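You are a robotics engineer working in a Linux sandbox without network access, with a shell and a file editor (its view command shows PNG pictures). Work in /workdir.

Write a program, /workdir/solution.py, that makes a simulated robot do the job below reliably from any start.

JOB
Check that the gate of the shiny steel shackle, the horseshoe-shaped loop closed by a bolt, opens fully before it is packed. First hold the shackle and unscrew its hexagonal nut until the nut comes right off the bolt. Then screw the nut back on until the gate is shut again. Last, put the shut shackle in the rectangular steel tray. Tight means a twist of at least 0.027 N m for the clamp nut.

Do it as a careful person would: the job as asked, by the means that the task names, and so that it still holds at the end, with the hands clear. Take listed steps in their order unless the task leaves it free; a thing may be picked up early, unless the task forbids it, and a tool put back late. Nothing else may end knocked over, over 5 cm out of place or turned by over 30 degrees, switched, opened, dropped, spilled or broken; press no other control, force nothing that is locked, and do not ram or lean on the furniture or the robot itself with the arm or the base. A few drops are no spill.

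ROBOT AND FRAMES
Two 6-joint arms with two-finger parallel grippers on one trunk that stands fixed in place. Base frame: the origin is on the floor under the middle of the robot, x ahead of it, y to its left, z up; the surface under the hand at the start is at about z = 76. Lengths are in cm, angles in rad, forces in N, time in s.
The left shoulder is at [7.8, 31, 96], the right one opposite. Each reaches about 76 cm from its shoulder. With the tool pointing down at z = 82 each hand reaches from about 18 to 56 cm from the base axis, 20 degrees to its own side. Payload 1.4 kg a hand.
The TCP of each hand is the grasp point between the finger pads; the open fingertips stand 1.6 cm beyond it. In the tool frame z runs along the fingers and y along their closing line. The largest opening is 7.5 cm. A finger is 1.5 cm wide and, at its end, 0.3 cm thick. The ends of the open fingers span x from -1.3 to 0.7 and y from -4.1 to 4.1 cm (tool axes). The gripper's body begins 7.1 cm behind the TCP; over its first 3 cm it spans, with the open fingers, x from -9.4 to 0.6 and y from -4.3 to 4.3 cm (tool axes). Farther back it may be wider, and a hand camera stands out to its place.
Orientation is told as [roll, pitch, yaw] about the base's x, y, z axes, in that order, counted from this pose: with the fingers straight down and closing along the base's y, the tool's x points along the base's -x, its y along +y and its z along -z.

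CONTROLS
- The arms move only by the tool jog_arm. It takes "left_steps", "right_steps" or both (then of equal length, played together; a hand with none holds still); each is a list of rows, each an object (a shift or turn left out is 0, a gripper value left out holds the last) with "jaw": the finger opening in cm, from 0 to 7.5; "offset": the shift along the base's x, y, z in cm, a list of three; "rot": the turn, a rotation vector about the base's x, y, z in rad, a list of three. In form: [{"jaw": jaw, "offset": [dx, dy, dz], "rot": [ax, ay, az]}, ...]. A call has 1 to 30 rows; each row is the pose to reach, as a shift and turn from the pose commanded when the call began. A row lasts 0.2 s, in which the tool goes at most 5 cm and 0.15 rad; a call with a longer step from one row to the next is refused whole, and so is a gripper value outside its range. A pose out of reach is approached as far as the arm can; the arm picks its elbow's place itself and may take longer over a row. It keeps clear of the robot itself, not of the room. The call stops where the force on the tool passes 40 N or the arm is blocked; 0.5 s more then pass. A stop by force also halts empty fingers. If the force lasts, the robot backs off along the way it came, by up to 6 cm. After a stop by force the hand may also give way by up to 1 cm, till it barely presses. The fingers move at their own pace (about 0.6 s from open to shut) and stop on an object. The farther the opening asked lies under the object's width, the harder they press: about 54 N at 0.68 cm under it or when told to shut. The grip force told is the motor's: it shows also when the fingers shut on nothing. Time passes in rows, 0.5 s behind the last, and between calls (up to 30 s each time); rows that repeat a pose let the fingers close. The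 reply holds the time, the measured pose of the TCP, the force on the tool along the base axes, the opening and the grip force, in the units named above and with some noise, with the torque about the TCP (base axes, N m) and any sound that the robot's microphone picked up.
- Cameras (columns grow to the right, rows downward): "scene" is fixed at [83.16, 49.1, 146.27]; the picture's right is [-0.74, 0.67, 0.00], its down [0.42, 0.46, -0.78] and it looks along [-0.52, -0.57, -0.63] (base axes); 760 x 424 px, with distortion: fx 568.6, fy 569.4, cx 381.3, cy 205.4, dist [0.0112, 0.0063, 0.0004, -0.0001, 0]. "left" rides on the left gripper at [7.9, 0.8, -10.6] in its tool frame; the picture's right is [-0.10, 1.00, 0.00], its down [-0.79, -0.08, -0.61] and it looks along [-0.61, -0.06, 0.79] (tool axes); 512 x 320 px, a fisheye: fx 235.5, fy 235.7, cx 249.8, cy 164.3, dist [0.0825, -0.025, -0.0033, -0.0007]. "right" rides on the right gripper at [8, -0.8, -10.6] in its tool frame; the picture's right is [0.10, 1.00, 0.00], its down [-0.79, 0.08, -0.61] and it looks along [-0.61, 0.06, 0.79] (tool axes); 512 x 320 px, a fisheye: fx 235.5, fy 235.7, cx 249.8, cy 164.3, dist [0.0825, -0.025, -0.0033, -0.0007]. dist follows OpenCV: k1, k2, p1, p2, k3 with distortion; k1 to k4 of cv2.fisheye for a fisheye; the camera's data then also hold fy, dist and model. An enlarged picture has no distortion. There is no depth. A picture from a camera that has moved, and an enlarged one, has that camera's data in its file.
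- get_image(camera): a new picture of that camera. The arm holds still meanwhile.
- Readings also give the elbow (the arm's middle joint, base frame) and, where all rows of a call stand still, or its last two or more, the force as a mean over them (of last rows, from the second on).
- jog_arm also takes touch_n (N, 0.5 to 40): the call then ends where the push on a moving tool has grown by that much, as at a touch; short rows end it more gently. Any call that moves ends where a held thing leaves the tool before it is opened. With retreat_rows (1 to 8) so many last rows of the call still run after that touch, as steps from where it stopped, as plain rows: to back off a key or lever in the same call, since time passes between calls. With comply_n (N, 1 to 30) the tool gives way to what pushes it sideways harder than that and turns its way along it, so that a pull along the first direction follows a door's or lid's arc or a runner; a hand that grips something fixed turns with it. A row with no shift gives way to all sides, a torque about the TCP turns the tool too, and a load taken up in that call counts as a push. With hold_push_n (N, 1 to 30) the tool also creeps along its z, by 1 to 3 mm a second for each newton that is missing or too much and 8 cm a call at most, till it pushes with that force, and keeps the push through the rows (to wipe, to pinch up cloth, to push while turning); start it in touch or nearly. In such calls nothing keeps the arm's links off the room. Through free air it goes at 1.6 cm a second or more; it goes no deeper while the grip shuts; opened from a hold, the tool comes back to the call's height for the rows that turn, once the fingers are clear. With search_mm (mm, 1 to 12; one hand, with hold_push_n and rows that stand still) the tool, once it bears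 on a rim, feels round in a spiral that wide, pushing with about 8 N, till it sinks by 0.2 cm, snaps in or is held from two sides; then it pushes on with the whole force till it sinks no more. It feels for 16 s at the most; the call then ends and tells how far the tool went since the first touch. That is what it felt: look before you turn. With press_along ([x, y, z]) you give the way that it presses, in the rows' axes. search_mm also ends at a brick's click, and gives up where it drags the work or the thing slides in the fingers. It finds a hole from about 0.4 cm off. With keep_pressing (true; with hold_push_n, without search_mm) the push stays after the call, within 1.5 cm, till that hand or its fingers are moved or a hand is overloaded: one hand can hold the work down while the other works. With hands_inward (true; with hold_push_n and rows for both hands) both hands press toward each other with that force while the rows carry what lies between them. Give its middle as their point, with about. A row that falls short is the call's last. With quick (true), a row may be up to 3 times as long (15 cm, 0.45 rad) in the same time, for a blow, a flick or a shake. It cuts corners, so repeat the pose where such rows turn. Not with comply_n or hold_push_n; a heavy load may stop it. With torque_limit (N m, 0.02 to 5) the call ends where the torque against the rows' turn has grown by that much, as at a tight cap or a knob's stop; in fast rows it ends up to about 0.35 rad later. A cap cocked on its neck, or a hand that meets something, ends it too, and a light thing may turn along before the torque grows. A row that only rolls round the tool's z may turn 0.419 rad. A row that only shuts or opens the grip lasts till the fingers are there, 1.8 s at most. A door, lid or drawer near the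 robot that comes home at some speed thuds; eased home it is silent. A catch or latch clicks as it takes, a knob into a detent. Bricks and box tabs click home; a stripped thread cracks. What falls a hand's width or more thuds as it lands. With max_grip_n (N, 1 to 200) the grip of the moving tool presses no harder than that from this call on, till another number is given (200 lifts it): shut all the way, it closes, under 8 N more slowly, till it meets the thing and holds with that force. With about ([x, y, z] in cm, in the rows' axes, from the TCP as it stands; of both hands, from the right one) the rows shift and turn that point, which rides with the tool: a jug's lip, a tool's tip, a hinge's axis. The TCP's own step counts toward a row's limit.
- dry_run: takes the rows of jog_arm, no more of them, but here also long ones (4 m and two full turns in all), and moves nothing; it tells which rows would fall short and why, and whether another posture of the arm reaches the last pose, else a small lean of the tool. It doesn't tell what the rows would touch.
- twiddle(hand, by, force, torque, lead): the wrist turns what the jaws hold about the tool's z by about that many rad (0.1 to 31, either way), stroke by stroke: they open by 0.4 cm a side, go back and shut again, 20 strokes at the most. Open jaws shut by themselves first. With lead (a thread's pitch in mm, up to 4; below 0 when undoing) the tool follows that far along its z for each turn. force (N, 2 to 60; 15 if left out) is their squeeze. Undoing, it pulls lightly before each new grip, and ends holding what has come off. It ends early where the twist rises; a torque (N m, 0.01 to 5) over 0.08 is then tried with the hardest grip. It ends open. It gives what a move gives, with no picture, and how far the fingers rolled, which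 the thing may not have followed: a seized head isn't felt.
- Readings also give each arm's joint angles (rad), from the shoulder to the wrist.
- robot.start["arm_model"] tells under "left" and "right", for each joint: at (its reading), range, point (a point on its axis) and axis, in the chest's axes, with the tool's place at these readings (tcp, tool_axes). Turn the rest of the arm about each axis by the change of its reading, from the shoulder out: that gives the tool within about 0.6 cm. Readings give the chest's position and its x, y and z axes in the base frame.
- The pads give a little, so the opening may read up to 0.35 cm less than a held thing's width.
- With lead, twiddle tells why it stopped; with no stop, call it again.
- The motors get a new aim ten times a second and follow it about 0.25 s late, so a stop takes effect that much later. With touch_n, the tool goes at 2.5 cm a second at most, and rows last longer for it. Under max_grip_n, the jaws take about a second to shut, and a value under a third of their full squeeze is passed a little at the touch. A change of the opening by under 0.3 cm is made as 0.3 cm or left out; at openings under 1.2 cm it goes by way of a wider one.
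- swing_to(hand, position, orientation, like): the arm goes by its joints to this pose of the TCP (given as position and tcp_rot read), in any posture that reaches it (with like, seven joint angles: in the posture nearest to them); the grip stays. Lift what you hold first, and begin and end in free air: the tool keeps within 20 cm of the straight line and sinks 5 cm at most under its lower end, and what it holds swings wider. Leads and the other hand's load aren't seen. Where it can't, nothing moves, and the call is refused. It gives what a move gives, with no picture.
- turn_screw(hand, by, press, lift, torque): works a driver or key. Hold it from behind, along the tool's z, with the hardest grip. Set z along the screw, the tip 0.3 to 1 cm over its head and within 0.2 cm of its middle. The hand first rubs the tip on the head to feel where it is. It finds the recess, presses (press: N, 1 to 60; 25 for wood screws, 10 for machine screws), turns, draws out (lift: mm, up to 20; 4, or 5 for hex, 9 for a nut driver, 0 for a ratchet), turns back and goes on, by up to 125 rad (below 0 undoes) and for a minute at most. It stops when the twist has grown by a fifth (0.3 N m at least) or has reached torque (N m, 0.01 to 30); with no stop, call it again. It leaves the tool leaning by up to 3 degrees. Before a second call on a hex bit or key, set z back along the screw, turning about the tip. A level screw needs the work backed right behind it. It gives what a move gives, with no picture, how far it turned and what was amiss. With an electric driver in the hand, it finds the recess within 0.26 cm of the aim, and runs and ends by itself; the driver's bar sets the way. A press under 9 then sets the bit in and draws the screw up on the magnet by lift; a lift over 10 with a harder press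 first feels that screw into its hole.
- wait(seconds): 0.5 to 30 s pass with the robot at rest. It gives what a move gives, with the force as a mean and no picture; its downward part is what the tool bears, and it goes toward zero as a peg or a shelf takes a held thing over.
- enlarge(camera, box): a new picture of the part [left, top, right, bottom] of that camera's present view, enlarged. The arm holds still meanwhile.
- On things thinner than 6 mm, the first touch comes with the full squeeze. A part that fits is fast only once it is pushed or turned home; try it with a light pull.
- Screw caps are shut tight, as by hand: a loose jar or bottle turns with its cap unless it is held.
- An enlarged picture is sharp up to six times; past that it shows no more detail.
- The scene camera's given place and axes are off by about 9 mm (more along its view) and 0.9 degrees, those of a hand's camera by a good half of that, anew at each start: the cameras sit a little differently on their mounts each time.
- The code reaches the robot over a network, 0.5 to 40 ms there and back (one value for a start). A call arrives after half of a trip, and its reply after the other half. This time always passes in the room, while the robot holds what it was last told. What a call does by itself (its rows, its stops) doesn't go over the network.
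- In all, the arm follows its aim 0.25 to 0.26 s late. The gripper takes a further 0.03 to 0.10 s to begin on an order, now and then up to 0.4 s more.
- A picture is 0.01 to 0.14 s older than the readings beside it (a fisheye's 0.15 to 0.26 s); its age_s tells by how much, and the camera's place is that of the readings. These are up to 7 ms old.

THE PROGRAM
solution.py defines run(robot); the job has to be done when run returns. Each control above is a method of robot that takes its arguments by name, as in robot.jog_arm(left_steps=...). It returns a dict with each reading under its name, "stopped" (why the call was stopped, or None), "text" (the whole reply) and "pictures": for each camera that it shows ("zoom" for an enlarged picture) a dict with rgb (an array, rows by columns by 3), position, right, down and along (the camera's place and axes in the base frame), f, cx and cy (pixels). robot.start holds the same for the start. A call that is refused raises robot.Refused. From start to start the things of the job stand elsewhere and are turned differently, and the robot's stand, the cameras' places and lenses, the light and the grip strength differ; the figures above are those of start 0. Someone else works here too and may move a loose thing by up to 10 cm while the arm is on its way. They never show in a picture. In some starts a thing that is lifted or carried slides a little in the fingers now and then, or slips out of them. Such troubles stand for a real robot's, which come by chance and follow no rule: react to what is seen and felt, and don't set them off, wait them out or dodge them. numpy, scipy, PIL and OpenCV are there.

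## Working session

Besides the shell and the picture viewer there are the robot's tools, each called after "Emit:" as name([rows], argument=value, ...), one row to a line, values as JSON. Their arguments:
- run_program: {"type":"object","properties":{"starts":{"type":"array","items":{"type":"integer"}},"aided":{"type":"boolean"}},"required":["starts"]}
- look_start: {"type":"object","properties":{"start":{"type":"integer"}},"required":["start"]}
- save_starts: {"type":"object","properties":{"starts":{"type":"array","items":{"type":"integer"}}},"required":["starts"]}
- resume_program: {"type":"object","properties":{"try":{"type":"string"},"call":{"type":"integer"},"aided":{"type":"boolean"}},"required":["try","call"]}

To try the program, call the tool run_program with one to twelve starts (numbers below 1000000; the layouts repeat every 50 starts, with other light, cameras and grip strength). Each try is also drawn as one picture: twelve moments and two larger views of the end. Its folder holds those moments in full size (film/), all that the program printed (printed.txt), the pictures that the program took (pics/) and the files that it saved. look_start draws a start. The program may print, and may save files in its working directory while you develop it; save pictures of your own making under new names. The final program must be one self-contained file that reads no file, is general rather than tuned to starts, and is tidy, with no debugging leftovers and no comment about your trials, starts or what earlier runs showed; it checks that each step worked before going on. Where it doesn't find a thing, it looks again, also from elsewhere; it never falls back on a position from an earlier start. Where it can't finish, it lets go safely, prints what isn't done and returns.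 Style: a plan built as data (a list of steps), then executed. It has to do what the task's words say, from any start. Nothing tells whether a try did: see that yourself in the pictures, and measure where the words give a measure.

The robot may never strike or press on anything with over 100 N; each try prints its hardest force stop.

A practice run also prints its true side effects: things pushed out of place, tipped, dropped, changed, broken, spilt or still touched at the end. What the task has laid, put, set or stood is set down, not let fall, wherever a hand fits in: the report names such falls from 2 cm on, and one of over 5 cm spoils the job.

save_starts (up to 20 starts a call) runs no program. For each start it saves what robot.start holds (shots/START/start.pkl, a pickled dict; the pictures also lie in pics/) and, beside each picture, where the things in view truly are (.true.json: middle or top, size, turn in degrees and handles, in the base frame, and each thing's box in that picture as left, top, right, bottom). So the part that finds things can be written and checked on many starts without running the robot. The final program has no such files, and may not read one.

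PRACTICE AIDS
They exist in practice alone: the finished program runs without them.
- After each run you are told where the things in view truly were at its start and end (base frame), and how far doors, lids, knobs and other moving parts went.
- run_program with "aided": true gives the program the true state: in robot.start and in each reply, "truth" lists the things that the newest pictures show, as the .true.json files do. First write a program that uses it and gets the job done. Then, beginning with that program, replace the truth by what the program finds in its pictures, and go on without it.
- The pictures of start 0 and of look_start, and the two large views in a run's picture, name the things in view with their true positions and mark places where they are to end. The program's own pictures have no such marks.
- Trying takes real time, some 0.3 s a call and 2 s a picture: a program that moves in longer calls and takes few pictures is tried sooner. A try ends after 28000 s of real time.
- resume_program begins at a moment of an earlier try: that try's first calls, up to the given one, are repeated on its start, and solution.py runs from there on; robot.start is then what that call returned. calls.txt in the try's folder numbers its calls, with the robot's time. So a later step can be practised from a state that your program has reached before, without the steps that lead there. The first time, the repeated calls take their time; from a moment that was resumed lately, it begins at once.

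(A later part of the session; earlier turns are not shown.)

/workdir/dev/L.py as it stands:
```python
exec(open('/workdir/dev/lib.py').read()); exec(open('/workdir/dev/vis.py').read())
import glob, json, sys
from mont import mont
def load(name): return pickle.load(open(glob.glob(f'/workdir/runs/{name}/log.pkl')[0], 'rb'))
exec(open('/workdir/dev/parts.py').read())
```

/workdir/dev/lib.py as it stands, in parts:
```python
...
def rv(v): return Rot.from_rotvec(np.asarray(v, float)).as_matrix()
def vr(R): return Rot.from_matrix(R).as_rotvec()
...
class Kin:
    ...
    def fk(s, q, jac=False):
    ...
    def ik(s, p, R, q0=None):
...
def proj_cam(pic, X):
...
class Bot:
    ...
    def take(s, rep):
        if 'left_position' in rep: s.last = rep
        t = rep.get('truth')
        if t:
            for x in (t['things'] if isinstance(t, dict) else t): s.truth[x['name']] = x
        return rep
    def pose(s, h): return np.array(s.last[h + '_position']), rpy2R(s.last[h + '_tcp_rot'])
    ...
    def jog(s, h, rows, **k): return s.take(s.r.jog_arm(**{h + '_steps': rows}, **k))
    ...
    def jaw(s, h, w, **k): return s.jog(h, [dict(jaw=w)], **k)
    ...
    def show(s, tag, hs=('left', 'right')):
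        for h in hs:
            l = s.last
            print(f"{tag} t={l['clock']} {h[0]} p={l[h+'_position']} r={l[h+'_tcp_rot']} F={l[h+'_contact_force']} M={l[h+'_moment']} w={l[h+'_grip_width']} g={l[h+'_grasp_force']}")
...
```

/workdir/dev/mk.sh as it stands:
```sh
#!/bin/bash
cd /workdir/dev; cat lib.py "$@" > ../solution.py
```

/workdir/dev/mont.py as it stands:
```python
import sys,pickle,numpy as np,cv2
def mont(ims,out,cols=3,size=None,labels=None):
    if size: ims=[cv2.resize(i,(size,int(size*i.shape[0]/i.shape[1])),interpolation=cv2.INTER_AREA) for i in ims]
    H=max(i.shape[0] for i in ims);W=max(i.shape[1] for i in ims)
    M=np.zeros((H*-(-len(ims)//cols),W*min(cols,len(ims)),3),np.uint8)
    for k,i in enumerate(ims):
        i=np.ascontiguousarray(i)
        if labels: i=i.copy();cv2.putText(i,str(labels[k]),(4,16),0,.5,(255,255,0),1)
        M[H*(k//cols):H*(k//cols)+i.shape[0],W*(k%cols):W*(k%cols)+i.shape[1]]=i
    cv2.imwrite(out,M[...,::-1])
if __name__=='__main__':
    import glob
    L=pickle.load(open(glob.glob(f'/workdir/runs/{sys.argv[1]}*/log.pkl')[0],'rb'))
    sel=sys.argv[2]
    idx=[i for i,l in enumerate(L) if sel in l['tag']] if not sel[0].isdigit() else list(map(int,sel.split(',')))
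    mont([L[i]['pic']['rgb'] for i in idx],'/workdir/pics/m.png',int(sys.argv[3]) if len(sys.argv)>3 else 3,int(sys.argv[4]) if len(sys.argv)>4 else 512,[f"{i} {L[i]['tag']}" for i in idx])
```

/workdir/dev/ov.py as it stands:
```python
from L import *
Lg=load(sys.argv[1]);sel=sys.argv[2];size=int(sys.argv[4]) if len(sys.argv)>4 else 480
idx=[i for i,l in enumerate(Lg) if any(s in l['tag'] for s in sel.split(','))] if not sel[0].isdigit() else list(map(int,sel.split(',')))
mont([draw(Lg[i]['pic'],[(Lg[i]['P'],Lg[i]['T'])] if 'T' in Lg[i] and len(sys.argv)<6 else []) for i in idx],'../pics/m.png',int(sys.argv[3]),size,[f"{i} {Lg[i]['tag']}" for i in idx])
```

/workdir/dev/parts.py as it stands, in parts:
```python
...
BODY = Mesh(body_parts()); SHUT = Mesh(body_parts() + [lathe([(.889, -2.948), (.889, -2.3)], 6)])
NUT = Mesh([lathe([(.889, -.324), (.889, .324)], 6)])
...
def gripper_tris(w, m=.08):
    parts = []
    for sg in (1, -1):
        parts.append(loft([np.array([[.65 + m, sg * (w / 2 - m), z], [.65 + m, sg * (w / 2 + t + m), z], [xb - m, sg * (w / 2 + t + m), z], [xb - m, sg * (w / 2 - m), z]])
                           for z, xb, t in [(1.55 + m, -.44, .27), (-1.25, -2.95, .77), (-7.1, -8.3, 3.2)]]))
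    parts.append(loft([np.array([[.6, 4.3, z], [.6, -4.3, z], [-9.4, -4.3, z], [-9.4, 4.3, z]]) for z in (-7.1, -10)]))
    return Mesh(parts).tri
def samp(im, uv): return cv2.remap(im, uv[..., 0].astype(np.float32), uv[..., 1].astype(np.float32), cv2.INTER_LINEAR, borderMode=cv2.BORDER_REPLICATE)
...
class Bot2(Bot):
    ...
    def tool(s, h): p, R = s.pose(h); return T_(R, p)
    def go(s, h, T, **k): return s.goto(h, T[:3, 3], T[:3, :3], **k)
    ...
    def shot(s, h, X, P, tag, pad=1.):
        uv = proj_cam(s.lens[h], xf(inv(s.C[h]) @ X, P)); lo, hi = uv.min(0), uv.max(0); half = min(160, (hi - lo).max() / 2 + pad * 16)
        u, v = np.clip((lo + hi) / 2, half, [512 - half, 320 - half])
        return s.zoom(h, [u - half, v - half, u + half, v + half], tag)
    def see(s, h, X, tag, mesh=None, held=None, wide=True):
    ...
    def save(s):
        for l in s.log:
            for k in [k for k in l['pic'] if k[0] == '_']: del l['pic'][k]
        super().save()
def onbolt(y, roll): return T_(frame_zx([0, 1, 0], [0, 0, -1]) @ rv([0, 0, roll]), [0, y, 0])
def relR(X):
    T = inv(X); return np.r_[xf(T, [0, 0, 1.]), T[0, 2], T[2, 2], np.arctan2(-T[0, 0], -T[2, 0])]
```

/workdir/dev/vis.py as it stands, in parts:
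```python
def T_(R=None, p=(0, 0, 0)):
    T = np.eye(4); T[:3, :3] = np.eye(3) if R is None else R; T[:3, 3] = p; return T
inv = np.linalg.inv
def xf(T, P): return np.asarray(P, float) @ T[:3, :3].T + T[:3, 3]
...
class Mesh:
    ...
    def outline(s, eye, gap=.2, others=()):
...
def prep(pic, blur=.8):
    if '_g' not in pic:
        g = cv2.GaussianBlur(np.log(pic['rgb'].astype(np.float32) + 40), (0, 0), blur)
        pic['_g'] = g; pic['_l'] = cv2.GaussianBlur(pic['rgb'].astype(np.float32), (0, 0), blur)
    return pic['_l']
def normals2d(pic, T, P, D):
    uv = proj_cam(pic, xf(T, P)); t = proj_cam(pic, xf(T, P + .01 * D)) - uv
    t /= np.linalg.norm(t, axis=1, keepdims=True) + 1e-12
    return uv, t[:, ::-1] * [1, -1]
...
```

View /workdir/pics/m.png

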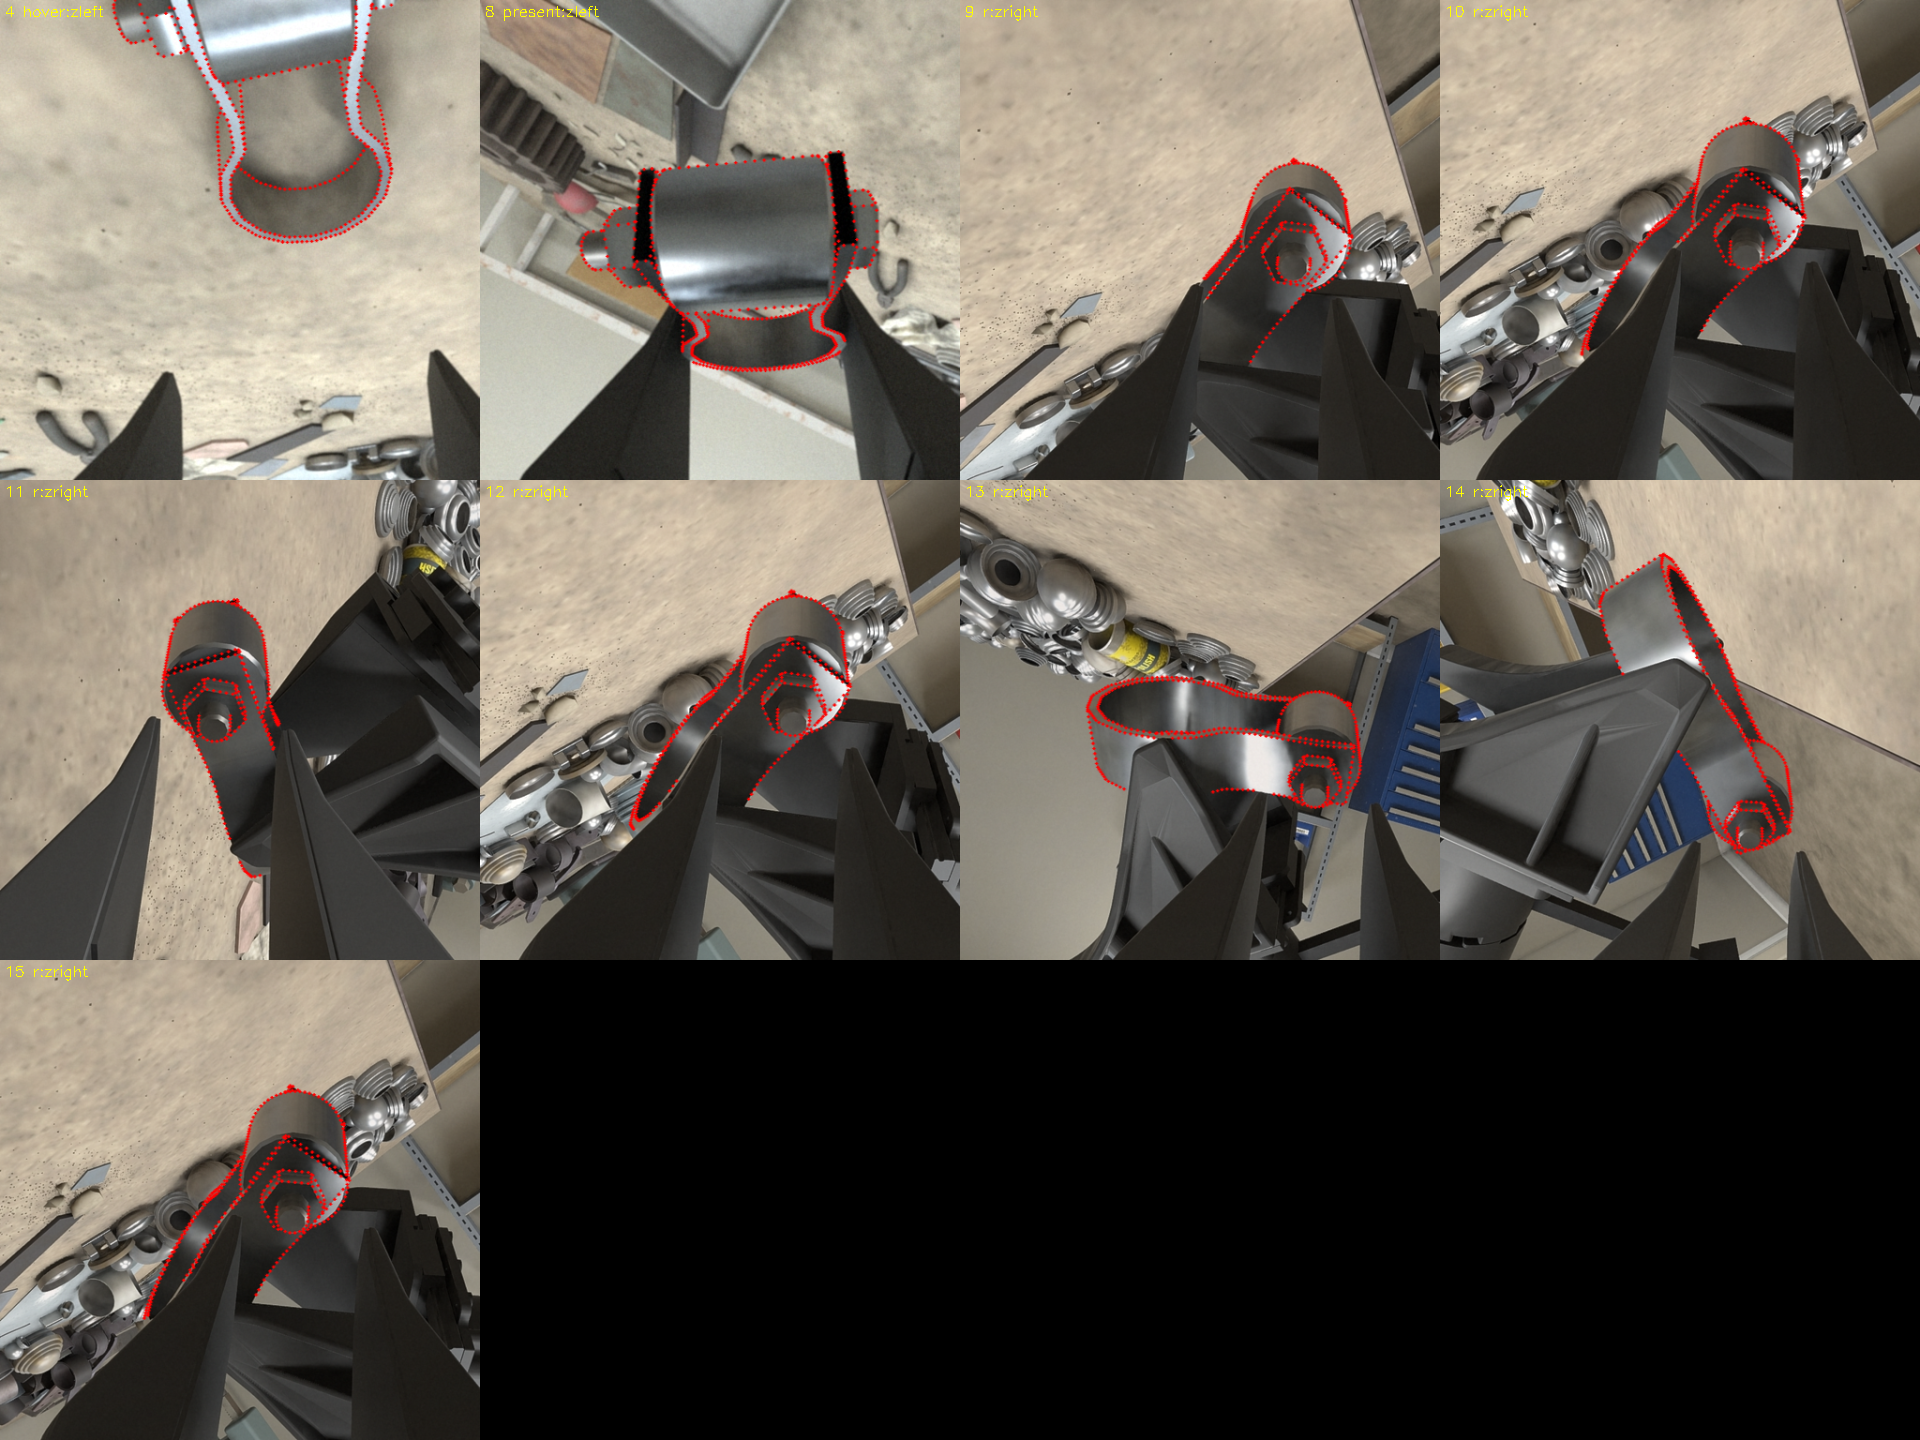

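```bash
cd /workdir/dev; cat > res.py <<'E'
def resume(robot, name):
    b = Bot2(robot); st = pickle.load(open(f'/workdir/runs/{name}/state.pkl', 'rb'))
    b.C, b.lens, b.H, b.S = st['C'], st['lens'], st['H'], st['S']; b.K = {h: Kin(st['start'], h) for h in b.C}
    return b
def look(b, tag, mesh=None, wide=False):
    X = b.see('right', inv(b.tool('right')) @ b.S, tag, mesh or BODY, b.H, wide); b.S = b.tool('right') @ X; return X
def side(b, tag):
    b.shot('left', b.H, np.array([[0, -1.5, 0], [0, -5.5, 0]]), tag, .5)
def tr(b):
    c, n = b.truth['gate clamp'], b.truth['clamp nut']; print('   truth', c['centre'], c['yaw'], c['tilt'], n['centre'], n['yaw'], n['tilt'], {k: v for k, v in n.items() if k not in ('name', 'centre', 'size', 'yaw', 'tilt', 'foot_top_z')})
def extra(rep): print('   >>', rep['stopped'], [l for l in rep['text'].split('\n') if not l.startswith(('left_', 'right_', 'chest', 'clock'))])
E
cat > e5.py <<'E'
def run(robot):
    b = resume(robot, '006_start1')
    try:
        for y in (-6, -5, -4.2, -3.85, -3.85):
            b.go('right', b.S @ onbolt(y, -.524), fix=0, hold=1, jaw=2.5); look(b, 'in', SHUT)
        side(b, 'in')
        rep = b.jaw('right', 0, max_grip_n=20); b.show('grip'); extra(rep); look(b, 'grip'); side(b, 'grip'); tr(b)
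        for by in (-1, -3.14, -6.28):
            rep = b.take(robot.twiddle(hand='right', by=by, force=20, lead=-1.25)); b.show('tw'); extra(rep)
            look(b, 'tw', wide=True); side(b, 'tw'); tr(b)
    finally:
        b.save()
E
./mk.sh vis.py parts.py res.py e5.py
```

```text
(no output)
```

Emit:
resume_program(try="006_start1", call=46, aided=true)

```text
start 1: the program ran to its end; ended at 264 s after 23 calls; force stops 0; side effects: gate clamp is still touched; picture: runs/007_start1/film.png
truly, at the start (base frame, cm): gate clamp middle [57.1, 9.6, 77.4], turned 0.0 degrees; steel tray middle [41.8, -7.4, 78.0], turned -66.0 degrees; clamp nut middle [53.8, 7.5, 77.6], turned 0.0 degrees; rusty plate middle [46.9, -37.3, 76.1], turned -135.0 degrees; scrap plate middle [53.3, -30.9, 76.1], turned -135.0 degrees; angle iron middle [59.4, -25.3, 77.7], turned 126.0 degrees; stone chip middle [63.0, -23.3, 76.8], turned -104.0 degrees; stone chip middle [64.6, -19.9, 76.7], turned -78.0 degrees
truly, at the end (base frame, cm): gate clamp middle [50.8, 1.3, 94.5], turned -31.0 degrees; steel tray middle [41.8, -7.4, 78.0], turned -66.0 degrees; clamp nut middle [46.9, 1.5, 94.8], turned 9.0 degrees; stone chip middle [75.5, -10.7, 76.4], turned 155.0 degrees; angle iron middle [59.4, -25.3, 77.7], turned 126.0 degrees; scrap plate middle [53.3, -30.9, 76.1], turned -135.0 degrees; stone chip middle [87.2, 7.1, 76.3], turned 24.0 degrees; sheet offcut middle [88.7, 10.6, 76.1], turned -135.0 degrees; stone chip middle [89.7, 6.2, 76.4], turned -77.0 degrees; rusty plate middle [46.9, -37.3, 76.1], turned -135.0 degrees; stone chip middle [68.4, -34.3, 76.4], turned -121.0 degrees
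see in right 0.81 pose [ 0.187 -4.732 -0.986  0.001 -0.025 -0.506] d [-0.263  0.147  0.023  0.002  0.004  0.001]
see in right 0.8 pose [-0.106 -4.52  -0.119 -0.     0.002 -0.531] d [-0.05   0.034 -0.048 -0.     0.001  0.002]
see in right 0.81 pose [ 0.078 -3.272  0.51   0.006  0.007 -0.528] d [-0.021  0.02  -0.112 -0.001 -0.     0.002]
see in right 0.81 pose [-0.018 -2.829 -0.03   0.001 -0.001 -0.527] d [ 0.019 -0.     0.012  0.001  0.002 -0.001]
see in right 0.81 pose [-0.016 -2.827 -0.022  0.001 -0.001 -0.527] d [ 0.066 -0.021 -0.015  0.001 -0.    -0.002]
grip t=58.8 l p=[52.25, 1.78, 93.92] r=[-0.719, -0.506, -0.152] F=[3.9, -0.8, -1.6] M=[-0.02, 0.08, -0.01] w=5.62 g=52.6
grip t=58.8 r p=[45.45, 0.86, 96.33] r=[-0.916, -0.756, 2.014] F=[0.5, 0.6, -0.7] M=[-0.05, -0.02, -0.01] w=1.6 g=15.9
   >> None ["right joints allow a turn about the tool's z of: [2.967, -1.222]"]
see grip right 0.82 pose [ 0.018 -2.813 -0.029  0.001 -0.001 -0.527] d [ 0.002 -0.037 -0.01  -0.     0.001 -0.002]
   truth [50.6, 1.3, 94.1] -32.0 60 [46.7, 1.5, 94.5] -32.0 60 {}
tw t=119.4 l p=[52.51, 1.81, 94.28] r=[-0.722, -0.52, -0.15] F=[-0.2, -1.1, -1.8] M=[-0.02, -0.06, 0.06] w=5.62 g=52.7
tw t=119.4 r p=[45.72, 1.29, 96.25] r=[-1.086, 0.333, 2.651] F=[-1.6, -0.6, 0.3] M=[0.02, 0.03, 0.02] w=7.5 g=0.0
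   >> None ['fingers rolled: -0.908', 'strokes: 3']
see tw right 0.78 pose [-0.268 -2.207 -0.081  0.005 -0.003 -1.737] d [ 0.315 -0.121  0.219  0.002 -0.026 -0.013]
   truth [50.9, 1.4, 94.4] -31.0 61 [46.9, 1.6, 94.8] 7.0 61 {}
tw t=191.8 l p=[52.48, 1.79, 94.41] r=[-0.724, -0.522, -0.152] F=[-1.2, -0.6, -2.6] M=[0.01, -0.03, 0.03] w=5.62 g=52.4
tw t=191.8 r p=[45.71, 2.0, 95.72] r=[-1.096, 0.351, 2.639] F=[-2.0, -2.1, 1.3] M=[0.05, 0.06, -0.06] w=7.5 g=0.1
   >> None ['fingers rolled: -0.052', 'strokes: 3']
see tw right 0.79 pose [-0.756 -1.344 -0.095  0.02   0.006 -1.728] d [ 0.028 -0.132 -0.1   -0.    -0.019 -0.002]
   truth [50.9, 1.3, 94.5] -31.0 61 [46.9, 1.5, 94.8] 8.0 61 {}
tw t=264.1 l p=[52.46, 1.79, 94.46] r=[-0.724, -0.524, -0.153] F=[0.1, -0.2, -2.2] M=[-0.01, -0.03, 0.06] w=5.62 g=52.4
tw t=264.1 r p=[45.66, 2.74, 95.1] r=[-1.101, 0.372, 2.628] F=[-1.5, -2.3, 0.9] M=[0.03, 0.05, 0.0] w=7.48 g=0.0
   >> None ['fingers rolled: -0.052', 'strokes: 3']
see tw right 0.81 pose [-1.26  -0.512 -0.196  0.034  0.011 -1.728] d [-0.029 -0.067 -0.074 -0.001 -0.014 -0.004]
   truth [50.8, 1.3, 94.5] -31.0 61 [46.9, 1.5, 94.8] 9.0 61 {}
```

```bash
cd /workdir/dev; python3 ov.py 007_start1 4,5,6,7,8,9,12,13 4 480 raw
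```

```text
(no output)
```

View /workdir/pics/m.png

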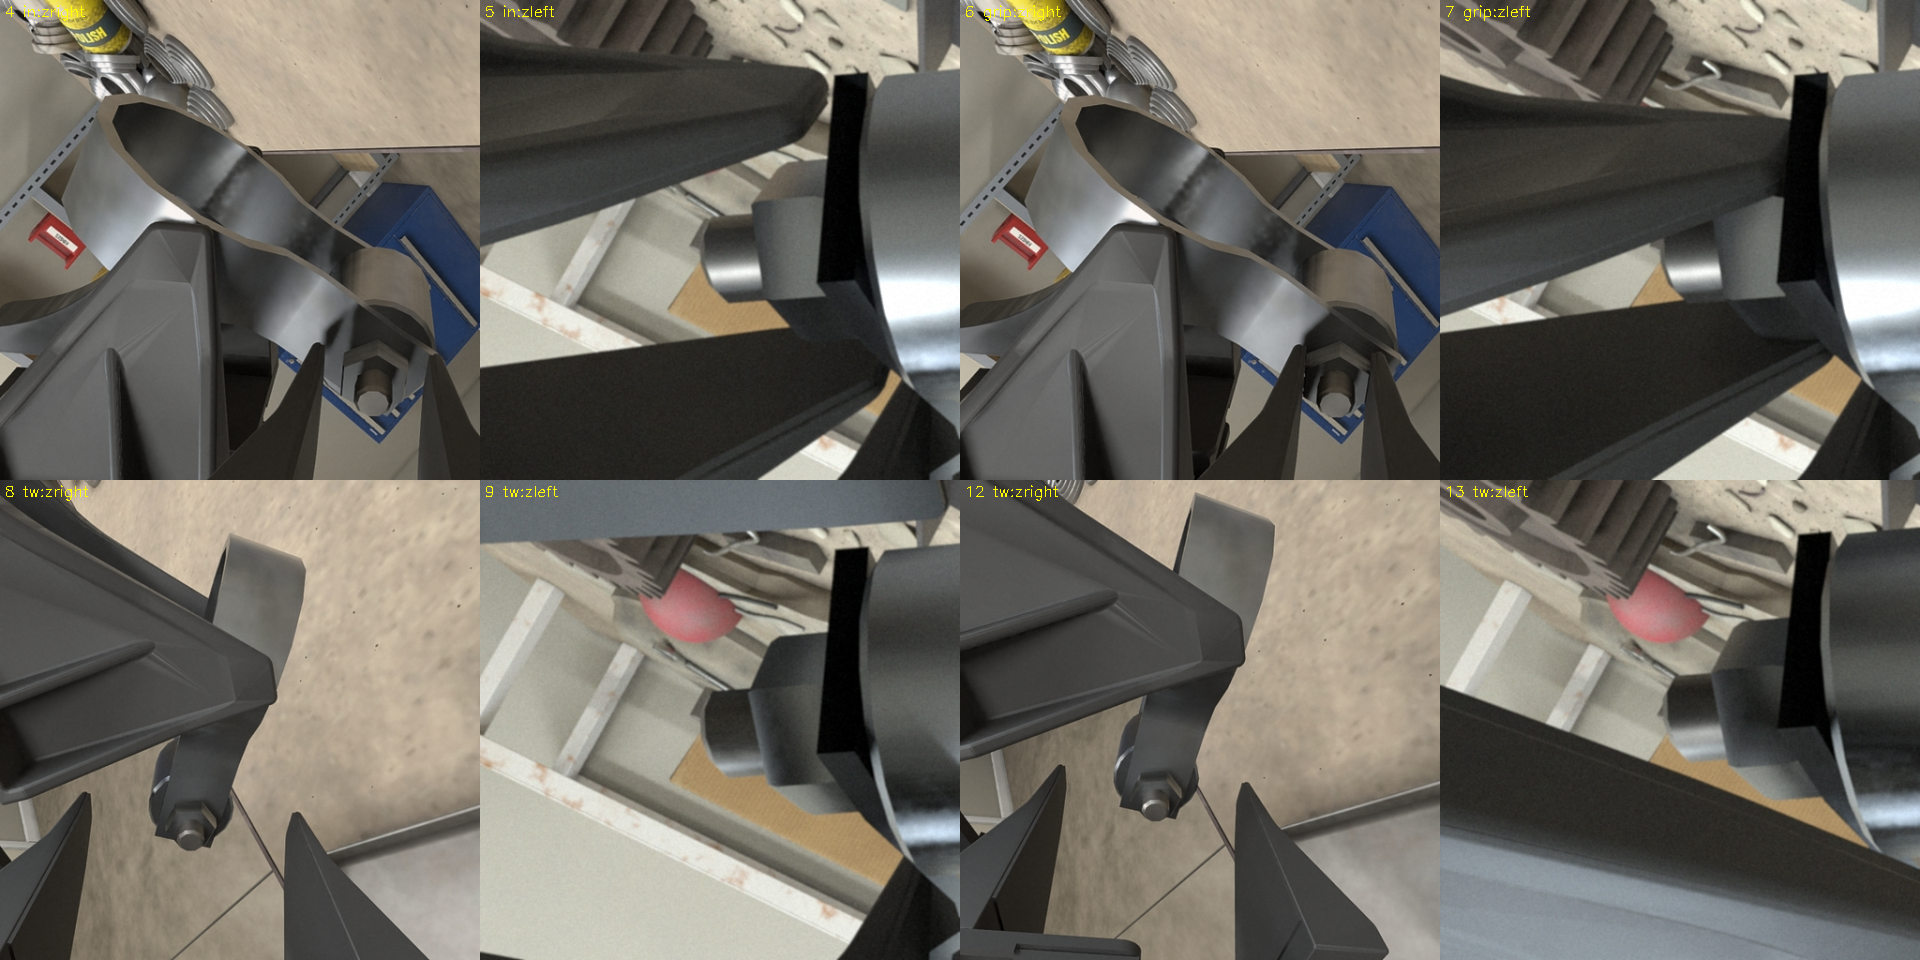

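```bash
cd /workdir/dev; cat >> res.py <<'E'
def grads(pic):
    if '_x' not in pic:
        prep(pic); g = pic['_g'].mean(2); pic['_x'] = np.dstack([cv2.Sobel(g, -1, 1, 0), cv2.Sobel(g, -1, 0, 1)]) / 8
    return pic['_x']
def edge_score(pic, uv, n):
    G = samp(grads(pic), uv); a = (G * n).sum(-1) ** 2; m = (G * G).sum(-1)
    return np.maximum(4 * a - 3 * m, 0) / (m + .02 ** 2)
def nut_on_bolt(views, ys, phases):
    S = np.zeros((len(phases), len(ys)))
    for i, ph in enumerate(phases):
        cnt = 0
        for pic, T, occ in views:
            N = T_(rv([0, ph, 0]), [0, ys.mean(), 0])
            P, D, _, _ = NUT.outline(inv(T @ N)[:3, 3], .08, [xf(inv(N), o) for o in occ])
            if len(P) == 0: continue
            n = normals2d(pic, T @ N, P, D)[1]
            uv = proj_cam(pic, xf(T @ N, P + (ys - ys.mean())[:, None, None] * [0, 1, 0]))
            S[i] += edge_score(pic, uv, n).sum(1); cnt += len(P)
        S[i] /= cnt
    i, j = np.unravel_index(S.argmax(), S.shape); return np.array([ys[j], phases[i], S[i, j]])
def nutviews(b, X, tag, left=True):
    occ = [BODY.tri, xf(inv(X), gripper_tris(b.last['right_grip_width'], .02))]
    v = [(b.log[-1]['pic'], inv(b.C['right']) @ X, occ)]
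    if left: side(b, tag); v.append((b.log[-1]['pic'], inv(b.C['left']) @ b.H, occ))
    return v
def helix(b, by, lead, **k):
    n = int(np.ceil(abs(by) / .145)); z = b.tool('right')[:3, 2]
    return b.jog('right', [dict(offset=(z * lead * by / 2 / np.pi * (i + 1) / n).tolist(), rot=(z * by * (i + 1) / n).tolist()) for i in range(n)], **k)
E
cat > e6.py <<'E'
def run(robot):
    b = resume(robot, '006_start1'); A = np.pi / 2 + .1; ny = -2.624
    try:
        for y in (-6, -5, -4.3):
            b.go('right', b.S @ onbolt(y, np.pi / 2), fix=0, hold=1, jaw=2.7); look(b, 'in', SHUT)
        ph = np.pi / 2
        for k in range(8):
            for it in range(3):
                b.go('right', b.S @ onbolt(min(-3.87, ny - .8), ph), fix=0, hold=1); X = look(b, 'in'); e = relR(X)
                if np.abs(e[:3] - [0, min(-3.87, ny - .8) + 1, 0]).max() < .12: break
            b.jaw('right', 0, max_grip_n=30); b.show('grip', ['right'])
            rep = helix(b, -np.pi, .125); b.show('turn', ['right'])
            X = look(b, 'out'); v = nutviews(b, X, 'out'); r = [nut_on_bolt(u, ny + np.arange(-.5, .2, .01), np.arange(0, 1.047, .04)) for u in (v[:1], v[1:], v)]
            print('NUT', k, *r); ny = r[2][0]; tr(b); ph = relR(X)[5] + np.pi
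            b.jaw('right', 2.7); helix(b, np.pi, 0)
        pickle.dump(dict(C=b.C, lens=b.lens, H=b.H, S=b.S, ny=ny, ph=ph, start=pickle.load(open('/workdir/runs/006_start1/state.pkl', 'rb'))['start']), open('state.pkl', 'wb'))
    finally:
        b.save()
E
./mk.sh vis.py parts.py res.py e6.py
```

```text
(no output)
```

Emit:
resume_program(try="006_start1", call=46, aided=true)

```text
start 1: the program ran to its end; ended at 173 s after 96 calls; force stops 0; side effects: gate clamp is still touched; picture: runs/008_start1/film.png
truly, at the start (base frame, cm): gate clamp middle [57.1, 9.6, 77.4], turned 0.0 degrees; steel tray middle [41.8, -7.4, 78.0], turned -66.0 degrees; clamp nut middle [53.8, 7.5, 77.6], turned 0.0 degrees; rusty plate middle [46.9, -37.3, 76.1], turned -135.0 degrees; scrap plate middle [53.3, -30.9, 76.1], turned -135.0 degrees; angle iron middle [59.4, -25.3, 77.7], turned 126.0 degrees; stone chip middle [63.0, -23.3, 76.8], turned -104.0 degrees; stone chip middle [64.6, -19.9, 76.7], turned -78.0 degrees
truly, at the end (base frame, cm): gate clamp middle [50.4, 0.9, 94.3], turned -29.0 degrees; steel tray middle [41.8, -7.4, 78.0], turned -66.0 degrees; clamp nut middle [46.1, 0.5, 94.6], turned -52.0 degrees; stone chip middle [64.6, -19.9, 76.7], turned -78.0 degrees; stone chip middle [70.9, -15.0, 76.3], turned -170.0 degrees; stone chip middle [67.2, -20.2, 76.4], turned -62.0 degrees; stone chip middle [63.0, -23.3, 76.8], turned -104.0 degrees; stone chip middle [75.5, -10.7, 76.4], turned 155.0 degrees; angle iron middle [59.4, -25.3, 77.7], turned 126.0 degrees; stone chip middle [71.4, -20.7, 76.3], turned -85.0 degrees; stone chip middle [67.4, -23.7, 76.3], turned -29.0 degrees; stone chip middle [65.5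, -26.3, 76.5], turned -125.0 degrees; stone chip middle [70.4, -23.8, 76.3], turned -46.0 degrees; scrap plate middle [53.3, -30.9, 76.1], turned -135.0 degrees; stone chip middle [68.6, -28.2, 76.4], turned -41.0 degrees; stone chip middle [87.2, 7.1, 76.3], turned 24.0 degrees
44  0.28   0.661] [-2.674  0.48   0.226] [-2.974  0.28   0.464]
   truth [50.3, 0.9, 94.3] -31.0 60 [46.1, 0.8, 94.7] 140.0 61 {}
see in right 0.7 pose [-0.142 -2.82  -0.157 -0.01   0.007  1.658] d [ 0.118 -0.03   0.103 -0.002 -0.004 -0.005]
see in right 0.67 pose [-0.052 -2.799 -0.223 -0.005  0.004  1.658] d [-0.101  0.027  0.07   0.001 -0.003  0.002]
see in right 0.69 pose [-0.09  -2.8   -0.498 -0.005 -0.01   1.662] d [-0.034  0.011  0.071  0.001 -0.001 -0.001]
grip t=132.3 r p=[45.13, 0.21, 96.47] r=[1.105, -0.148, -0.599] F=[0.7, -0.9, 0.2] M=[0.05, -0.01, 0.12] w=1.56 g=30.3
turn t=137.3 r p=[45.04, 0.1, 96.39] r=[-1.108, 0.134, 2.548] F=[3.7, 2.6, 1.9] M=[-0.12, 0.15, -0.01] w=1.56 g=30.5
see out right 0.77 pose [ 0.001 -2.796 -0.003 -0.008  0.006 -1.44 ] d [-0.044 -0.035 -0.348 -0.003 -0.031  0.002]
NUT 5 [-3.064  0.4    0.678] [-2.984  0.72   0.186] [-3.064  0.4    0.457]
   truth [50.3, 0.8, 94.3] -30.0 60 [46.1, 0.7, 94.7] -41.0 60 {}
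see in right 0.69 pose [-0.284 -2.936 -0.152 -0.008 -0.001  1.713] d [ 0.144  0.024  0.113  0.    -0.007  0.001]
see in right 0.67 pose [-0.113 -2.864 -0.061 -0.001  0.003  1.708] d [ 0.056 -0.066 -0.    -0.    -0.     0.   ]
grip t=146.5 r p=[45.04, 0.06, 96.54] r=[1.107, -0.138, -0.601] F=[0.3, -1.1, 0.7] M=[0.01, 0.07, 0.04] w=1.56 g=26.2
turn t=151.5 r p=[45.18, 0.02, 96.35] r=[-1.112, 0.131, 2.548] F=[0.1, 0.2, 2.5] M=[0.03, 0.07, 0.05] w=1.56 g=25.9
see out right 0.76 pose [ 0.079 -2.936 -0.014 -0.015  0.007 -1.418] d [-0.116  0.222 -0.159  0.003 -0.011 -0.007]
NUT 6 [-3.124  0.44   0.694] [-3.074  0.68   0.176] [-3.124  0.44   0.466]
   truth [50.4, 0.9, 94.3] -30.0 61 [46.2, 0.7, 94.6] 138.0 61 {}
see in right 0.68 pose [ 0.195 -2.841 -0.231  0.011  0.001  1.728] d [-0.059 -0.064  0.232  0.004 -0.001  0.011]
see in right 0.69 pose [-0.051 -2.88  -0.489  0.002 -0.009  1.73 ] d [-0.011  0.011  0.027 -0.001  0.    -0.001]
see in right 0.7 pose [-0.245 -2.847 -0.455 -0.003 -0.011  1.73 ] d [ 0.024 -0.019  0.038  0.002  0.     0.003]
grip t=161.6 r p=[44.95, 0.25, 96.38] r=[1.11, -0.127, -0.595] F=[0.8, 0.4, 0.2] M=[-0.03, -0.02, 0.05] w=1.6 g=31.0
turn t=166.7 r p=[45.07, 0.01, 96.37] r=[-1.103, 0.126, 2.535] F=[2.7, 1.0, 1.5] M=[-0.02, 0.17, 0.08] w=1.6 g=31.1
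see out right 0.75 pose [ 0.232 -2.923 -0.044  0.    -0.002 -1.391] d [-0.204 -0.018 -0.283 -0.008 -0.017 -0.005]
NUT 7 [-3.204  0.6    0.751] [-3.034  0.92   0.149] [-3.204  0.6    0.492]
   truth [50.3, 0.8, 94.3] -29.0 60 [46.0, 0.5, 94.7] -47.0 60 {}
```

```bash
cd /workdir/runs/008_start1; grep -E "NUT|see out|STOP" printed.txt | cut -c1-120; grep -c "see in" printed.txt
```

```text
see out right 0.77 pose [-0.102 -2.939  0.007 -0.001 -0.02  -1.568] d [0.077 0.387 0.028 0.005 0.005 0.001]
NUT 0 [-2.734  0.     0.641] [-2.694  0.     0.414] [-2.694  0.     0.54 ]
see out right 0.77 pose [ 0.13  -2.782 -0.007 -0.024  0.013 -1.547] d [-0.236 -0.116 -0.401  0.001 -0.005 -0.01 ]
NUT 1 [-2.804  0.12   0.627] [-2.724  1.     0.415] [-2.794  0.12   0.456]
see out right 0.76 pose [ 0.163 -2.808 -0.011  0.004  0.011 -1.529] d [-0.132 -0.212 -0.378 -0.011 -0.004 -0.008]
NUT 2 [-2.864  0.16   0.636] [-2.764  0.92   0.318] [-2.834  0.16   0.452]
see out right 0.75 pose [-0.08  -2.944  0.    -0.001  0.002 -1.522] d [ 0.048  0.032 -0.141 -0.006 -0.001  0.007]
NUT 3 [-2.864  0.2    0.649] [-2.654  0.4    0.28 ] [-2.864  0.2    0.441]
see out right 0.75 pose [-0.002 -2.845 -0.001 -0.01   0.015 -1.488] d [-0.107 -0.231 -0.377 -0.006 -0.016 -0.006]
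NUT 4 [-2.944  0.28   0.661] [-2.674  0.48   0.226] [-2.974  0.28   0.464]
see out right 0.77 pose [ 0.001 -2.796 -0.003 -0.008  0.006 -1.44 ] d [-0.044 -0.035 -0.348 -0.003 -0.031  0.002]
NUT 5 [-3.064  0.4    0.678] [-2.984  0.72   0.186] [-3.064  0.4    0.457]
see out right 0.76 pose [ 0.079 -2.936 -0.014 -0.015  0.007 -1.418] d [-0.116  0.222 -0.159  0.003 -0.011 -0.007]
NUT 6 [-3.124  0.44   0.694] [-3.074  0.68   0.176] [-3.124  0.44   0.466]
see out right 0.75 pose [ 0.232 -2.923 -0.044  0.    -0.002 -1.391] d [-0.204 -0.018 -0.283 -0.008 -0.017 -0.005]
NUT 7 [-3.204  0.6    0.751] [-3.034  0.92   0.149] [-3.204  0.6    0.492]
24
```

```bash
cd /workdir/dev; cat > e7.py <<'E'
def run(robot):
    b = Bot2(robot); K = Kin(robot.start, 'right'); h = 'right'
    W = T_(rv([0, 0, -.6]) @ rv([-.6, 0, 0]) @ rv([0, -.1, 0]), [48, 4, 93]); T = W @ onbolt(-4, 0)
    b.go(h, T, fix=0, hold=1); q0 = K.ik(T[:3, 3], T[:3, :3], b.q(h))[0]; qc = q0.copy(); D = []
    def mv(qs, tag):
        nonlocal qc
        p0, R0_ = K.fk(qc); rows = []
        for q in qs:
            p, R = K.fk(q); rows.append(dict(offset=(p - p0).tolist(), rot=vr(R @ R0_.T).tolist()))
        b.jog(h, rows); qc = qs[-1]; D.append((tag, qc - q0, K.ik(*b.pose(h), b.q(h))[0] - q0, b.q(h) - q0, b.pose(h)[0] - K.fk(qc)[0]))
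    for a in [-.04, -.035, -.03, -.025, -.02, -.015, -.01, -.005, 0, .005, .01, .04, .035, .03, .025, .02, .015, .01, .005, 0, -.005, -.01, -.04, 0, .04, 0]:
        mv([q0 + a], 'sweep')
    rng = np.random.default_rng(0)
    for i in range(8):
        q = q0 + rng.normal(0, .008, 6)
        mv([q + .03 * a * np.array([.5, 1, 1, 1, 1, 1]) for a in (1, -.9, .8, -.7, .6, -.5, .4, -.3, .2, -.1, 0)], 'dither')
    pickle.dump(D, open('D.pkl', 'wb'))
E
./mk.sh vis.py parts.py res.py e7.py
```

```text
(no output)
```

Emit:
run_program(starts=[1,0,2], aided=true)

```text
start 1: the program crashed; ended at 22 s after 28 calls; force stops 0; side effects: none; picture: runs/009_start1/film.png
truly, at the start (base frame, cm): gate clamp middle [57.1, 9.6, 77.4], turned 0.0 degrees; steel tray middle [41.8, -7.4, 78.0], turned -66.0 degrees; clamp nut middle [53.8, 7.5, 77.6], turned 0.0 degrees; rusty plate middle [46.9, -37.3, 76.1], turned -135.0 degrees; scrap plate middle [53.3, -30.9, 76.1], turned -135.0 degrees; angle iron middle [59.4, -25.3, 77.7], turned 126.0 degrees; stone chip middle [63.0, -23.3, 76.8], turned -104.0 degrees; stone chip middle [64.6, -19.9, 76.7], turned -78.0 degrees
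truly, at the end (base frame, cm): gate clamp middle [57.1, 9.6, 77.4], turned 0.0 degrees; steel tray middle [41.8, -7.4, 78.0], turned -66.0 degrees; clamp nut middle [53.8, 7.5, 77.6], turned 0.0 degrees; angle iron middle [59.4, -25.3, 77.7], turned 126.0 degrees; stone chip middle [70.9, -15.0, 76.3], turned -170.0 degrees; stone chip middle [75.5, -10.7, 76.4], turned 155.0 degrees; scrap plate middle [53.3, -30.9, 76.1], turned -135.0 degrees; rusty plate middle [46.9, -37.3, 76.1], turned -135.0 degrees; stone chip middle [68.4, -34.3, 76.4], turned -121.0 degrees; stone chip middle [87.2, 7.1, 76.3], turned 24.0 degrees
Traceback (most recent call last):
  File "solution.py", line 362, in run
    mv([q + .03 * a * np.array([.5, 1, 1, 1, 1, 1]) for a in (1, -.9, .8, -.7, .6, -.5, .4, -.3, .2, -.1, 0)], 'dither')
    ~~^^^^^^^^^^^^^^^^^^^^^^^^^^^^^^^^^^^^^^^^^^^^^^^^^^^^^^^^^^^^^^^^^^^^^^^^^^^^^^^^^^^^^^^^^^^^^^^^^^^^^^^^^^^^^^^^^^
  File "solution.py", line 356, in mv
    b.jog(h, rows); qc = qs[-1]; D.append((tag, qc - q0, K.ik(*b.pose(h), b.q(h))[0] - q0, b.q(h) - q0, b.pose(h)[0] - K.fk(qc)[0]))
    ~~~~~^^^^^^^^^
  File "solution.py", line 85, in jog
    def jog(s, h, rows, **k): return s.take(s.r.jog_arm(**{h + '_steps': rows}, **k))
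                                            ~~~~~~~~~~~^^^^^^^^^^^^^^^^^^^^^^^^^^^^^
Refused: row 2 steps farther than a row can; nothing moved

start 0: the program crashed; ended at 22 s after 28 calls; force stops 0; side effects: none; picture: runs/009_start0/film.png
truly, at the start (base frame, cm): gate clamp middle [53.5, 6.1, 77.4], turned 0.0 degrees; steel tray middle [36.2, -14.1, 78.0], turned 22.0 degrees; rusty plate middle [43.4, -40.9, 76.1], turned -135.0 degrees; scrap plate middle [49.8, -34.4, 76.1], turned -135.0 degrees; angle iron middle [55.9, -28.8, 77.7], turned 126.0 degrees; clamp nut middle [50.2, 3.9, 77.6], turned 0.0 degrees; stone chip middle [59.4, -26.8, 76.8], turned -104.0 degrees; stone chip middle [61.0, -23.5, 76.7], turned -78.0 degrees; stone chip middle [62.0, -29.8, 76.5], turned -125.0 degrees; stone chip middle [63.7, -23.8, 76.4], turned -62.0 degrees; stone chip middle [63.9, -27.3, 76.3], turned -29.0 degrees; cement flake middle [59.6, -38.4, 76.2], turned -46.0 degrees
truly, at the end (base frame, cm): gate clamp middle [53.5, 6.1, 77.4], turned 0.0 degrees; steel tray middle [36.2, -14.1, 78.0], turned 22.0 degrees; clamp nut middle [50.2, 3.9, 77.6], turned 0.0 degrees; stone chip middle [61.0, -23.5, 76.7], turned -78.0 degrees; stone chip middle [67.3, -18.6, 76.3], turned -170.0 degrees; stone chip middle [72.0, -14.2, 76.4], turned 155.0 degrees; stone chip middle [63.7, -23.8, 76.4], turned -62.0 degrees; stone chip middle [59.4, -26.8, 76.8], turned -104.0 degrees; angle iron middle [55.9, -28.8, 77.7], turned 126.0 degrees; stone chip middle [67.8, -24.3, 76.3], turned -85.0 degrees; stone chip middle [63.9, -27.3, 76.3], turned -29.0 degrees; stone chip middle [62.0, -29.8, 76.5], turned -125.0 degrees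; stone chip middle [72.8, -21.2, 76.2], turned -117.0 degrees; stone chip middle [66.9, -27.4, 76.3], turned -46.0 degrees; scrap plate middle [49.8, -34.4, 76.1], turned -135.0 degrees; stone chip middle [65.0, -31.7, 76.4], turned -41.0 degrees
Traceback (most recent call last):
  File "solution.py", line 362, in run
    mv([q + .03 * a * np.array([.5, 1, 1, 1, 1, 1]) for a in (1, -.9, .8, -.7, .6, -.5, .4, -.3, .2, -.1, 0)], 'dither')
    ~~^^^^^^^^^^^^^^^^^^^^^^^^^^^^^^^^^^^^^^^^^^^^^^^^^^^^^^^^^^^^^^^^^^^^^^^^^^^^^^^^^^^^^^^^^^^^^^^^^^^^^^^^^^^^^^^^^^
  File "solution.py", line 356, in mv
    b.jog(h, rows); qc = qs[-1]; D.append((tag, qc - q0, K.ik(*b.pose(h), b.q(h))[0] - q0, b.q(h) - q0, b.pose(h)[0] - K.fk(qc)[0]))
    ~~~~~^^^^^^^^^
  File "solution.py", line 85, in jog
    def jog(s, h, rows, **k): return s.take(s.r.jog_arm(**{h + '_steps': rows}, **k))
                                            ~~~~~~~~~~~^^^^^^^^^^^^^^^^^^^^^^^^^^^^^
Refused: row 2 steps farther than a row can; nothing moved

start 2: the program crashed; ended at 23 s after 28 calls; force stops 0; side effects: none; picture: runs/009_start2/film.png
truly, at the start (base frame, cm): gate clamp middle [57.1, 2.6, 77.4], turned 0.0 degrees; steel tray middle [40.0, -14.9, 78.0], turned -113.0 degrees; rusty plate middle [46.9, -44.4, 76.1], turned -135.0 degrees; scrap plate middle [53.3, -38.0, 76.1], turned -135.0 degrees; angle iron middle [59.4, -32.4, 77.7], turned 126.0 degrees; clamp nut middle [53.8, 0.4, 77.6], turned 0.0 degrees; stone chip middle [63.0, -30.4, 76.8], turned -104.0 degrees; stone chip middle [64.6, -27.0, 76.7], turned -78.0 degrees; stone chip middle [65.5, -33.4, 76.5], turned -125.0 degrees; stone chip middle [67.2, -27.3, 76.4], turned -62.0 degrees; stone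 chip middle [67.4, -30.8, 76.3], turned -29.0 degrees; stone chip middle [68.6, -35.3, 76.4], turned -41.0 degrees; cement flake middle [59.8, -49.2, 76.1], turned -5.0 degrees; stone chip middle [70.9, -22.1, 76.3], turned -170.0 degrees; stone chip middle [70.4, -30.9, 76.3], turned -46.0 degrees; cement flake middle [58.4, -51.3, 76.2], turned -32.0 degrees
truly, at the end (base frame, cm): gate clamp middle [57.1, 2.6, 77.4], turned 0.0 degrees; steel tray middle [40.0, -14.9, 78.0], turned -113.0 degrees; clamp nut middle [53.8, 0.4, 77.6], turned 0.0 degrees; stone chip middle [64.6, -27.0, 76.7], turned -78.0 degrees; stone chip middle [70.9, -22.1, 76.3], turned -170.0 degrees; stone chip middle [75.5, -17.8, 76.4], turned 155.0 degrees; stone chip middle [63.0, -30.4, 76.8], turned -104.0 degrees; stone chip middle [67.2, -27.3, 76.4], turned -62.0 degrees; angle iron middle [59.4, -32.4, 77.7], turned 126.0 degrees; stone chip middle [71.4, -27.8, 76.3], turned -85.0 degrees; stone chip middle [67.4, -30.8, 76.3], turned -29.0 degrees; stone chip middle [65.5, -33.4, 76.5], turned -125.0 degrees; scrap plate middle [53.3, -38.0, 76.1], turned -135.0 degrees; stone chip middle [76.4, -24.8, 76.2], turned -117.0 degrees; stone chip middle [70.4, -30.9, 76.3], turned -46.0 degrees; stone chip middle [87.2, 0.0, 76.3], turned 24.0 degrees
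Traceback (most recent call last):
  File "solution.py", line 362, in run
    mv([q + .03 * a * np.array([.5, 1, 1, 1, 1, 1]) for a in (1, -.9, .8, -.7, .6, -.5, .4, -.3, .2, -.1, 0)], 'dither')
    ~~^^^^^^^^^^^^^^^^^^^^^^^^^^^^^^^^^^^^^^^^^^^^^^^^^^^^^^^^^^^^^^^^^^^^^^^^^^^^^^^^^^^^^^^^^^^^^^^^^^^^^^^^^^^^^^^^^^
  File "solution.py", line 356, in mv
    b.jog(h, rows); qc = qs[-1]; D.append((tag, qc - q0, K.ik(*b.pose(h), b.q(h))[0] - q0, b.q(h) - q0, b.pose(h)[0] - K.fk(qc)[0]))
    ~~~~~^^^^^^^^^
  File "solution.py", line 85, in jog
    def jog(s, h, rows, **k): return s.take(s.r.jog_arm(**{h + '_steps': rows}, **k))
                                            ~~~~~~~~~~~^^^^^^^^^^^^^^^^^^^^^^^^^^^^^
Refused: row 2 steps farther than a row can; nothing moved
```

```bash
cd /workdir/dev; python3 - <<'E'
from L import *
np.set_printoptions(precision=1)
Ds=[pickle.load(open(f,'rb')) for f in sorted(glob.glob('../runs/009*/D.pkl'))]
for rows in zip(*Ds):
    if rows[0][0]=='sweep': print(int(rows[0][1][0]*1000),*[np.round((r[2]-r[1])*1000).astype(int) for r in rows])
    else: print('d',*[(np.round((r[2]-r[1])*1000).astype(int).tolist(),(r[4]*10).round(1).tolist()) for r in rows])
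E
```

```text
(no output)
```

```bash
cd /workdir/dev; sed -i 's/np.array(\[.5, 1, 1, 1, 1, 1\])/np.array([.4, .7, -.7, 1, 1, 1])/' e7.py; ./mk.sh vis.py parts.py res.py e7.py
cat > fr.py <<'E'
from L import *
np.set_printoptions(precision=1)
Ds=[pickle.load(open(f,'rb')) for f in sorted(glob.glob(f'../runs/{sys.argv[1]}*/D.pkl'))]
for rows in zip(*Ds):
    if rows[0][0]=='sweep': print(int(round(rows[0][1][0]*1000)),*[np.round((r[2]-r[1])*1000).astype(int) for r in rows])
    else: print('d',*[f"{np.round((r[2]-r[1])*1000).astype(int)} {r[4]*10}" for r in rows])
E
```

```text
(no output)
```

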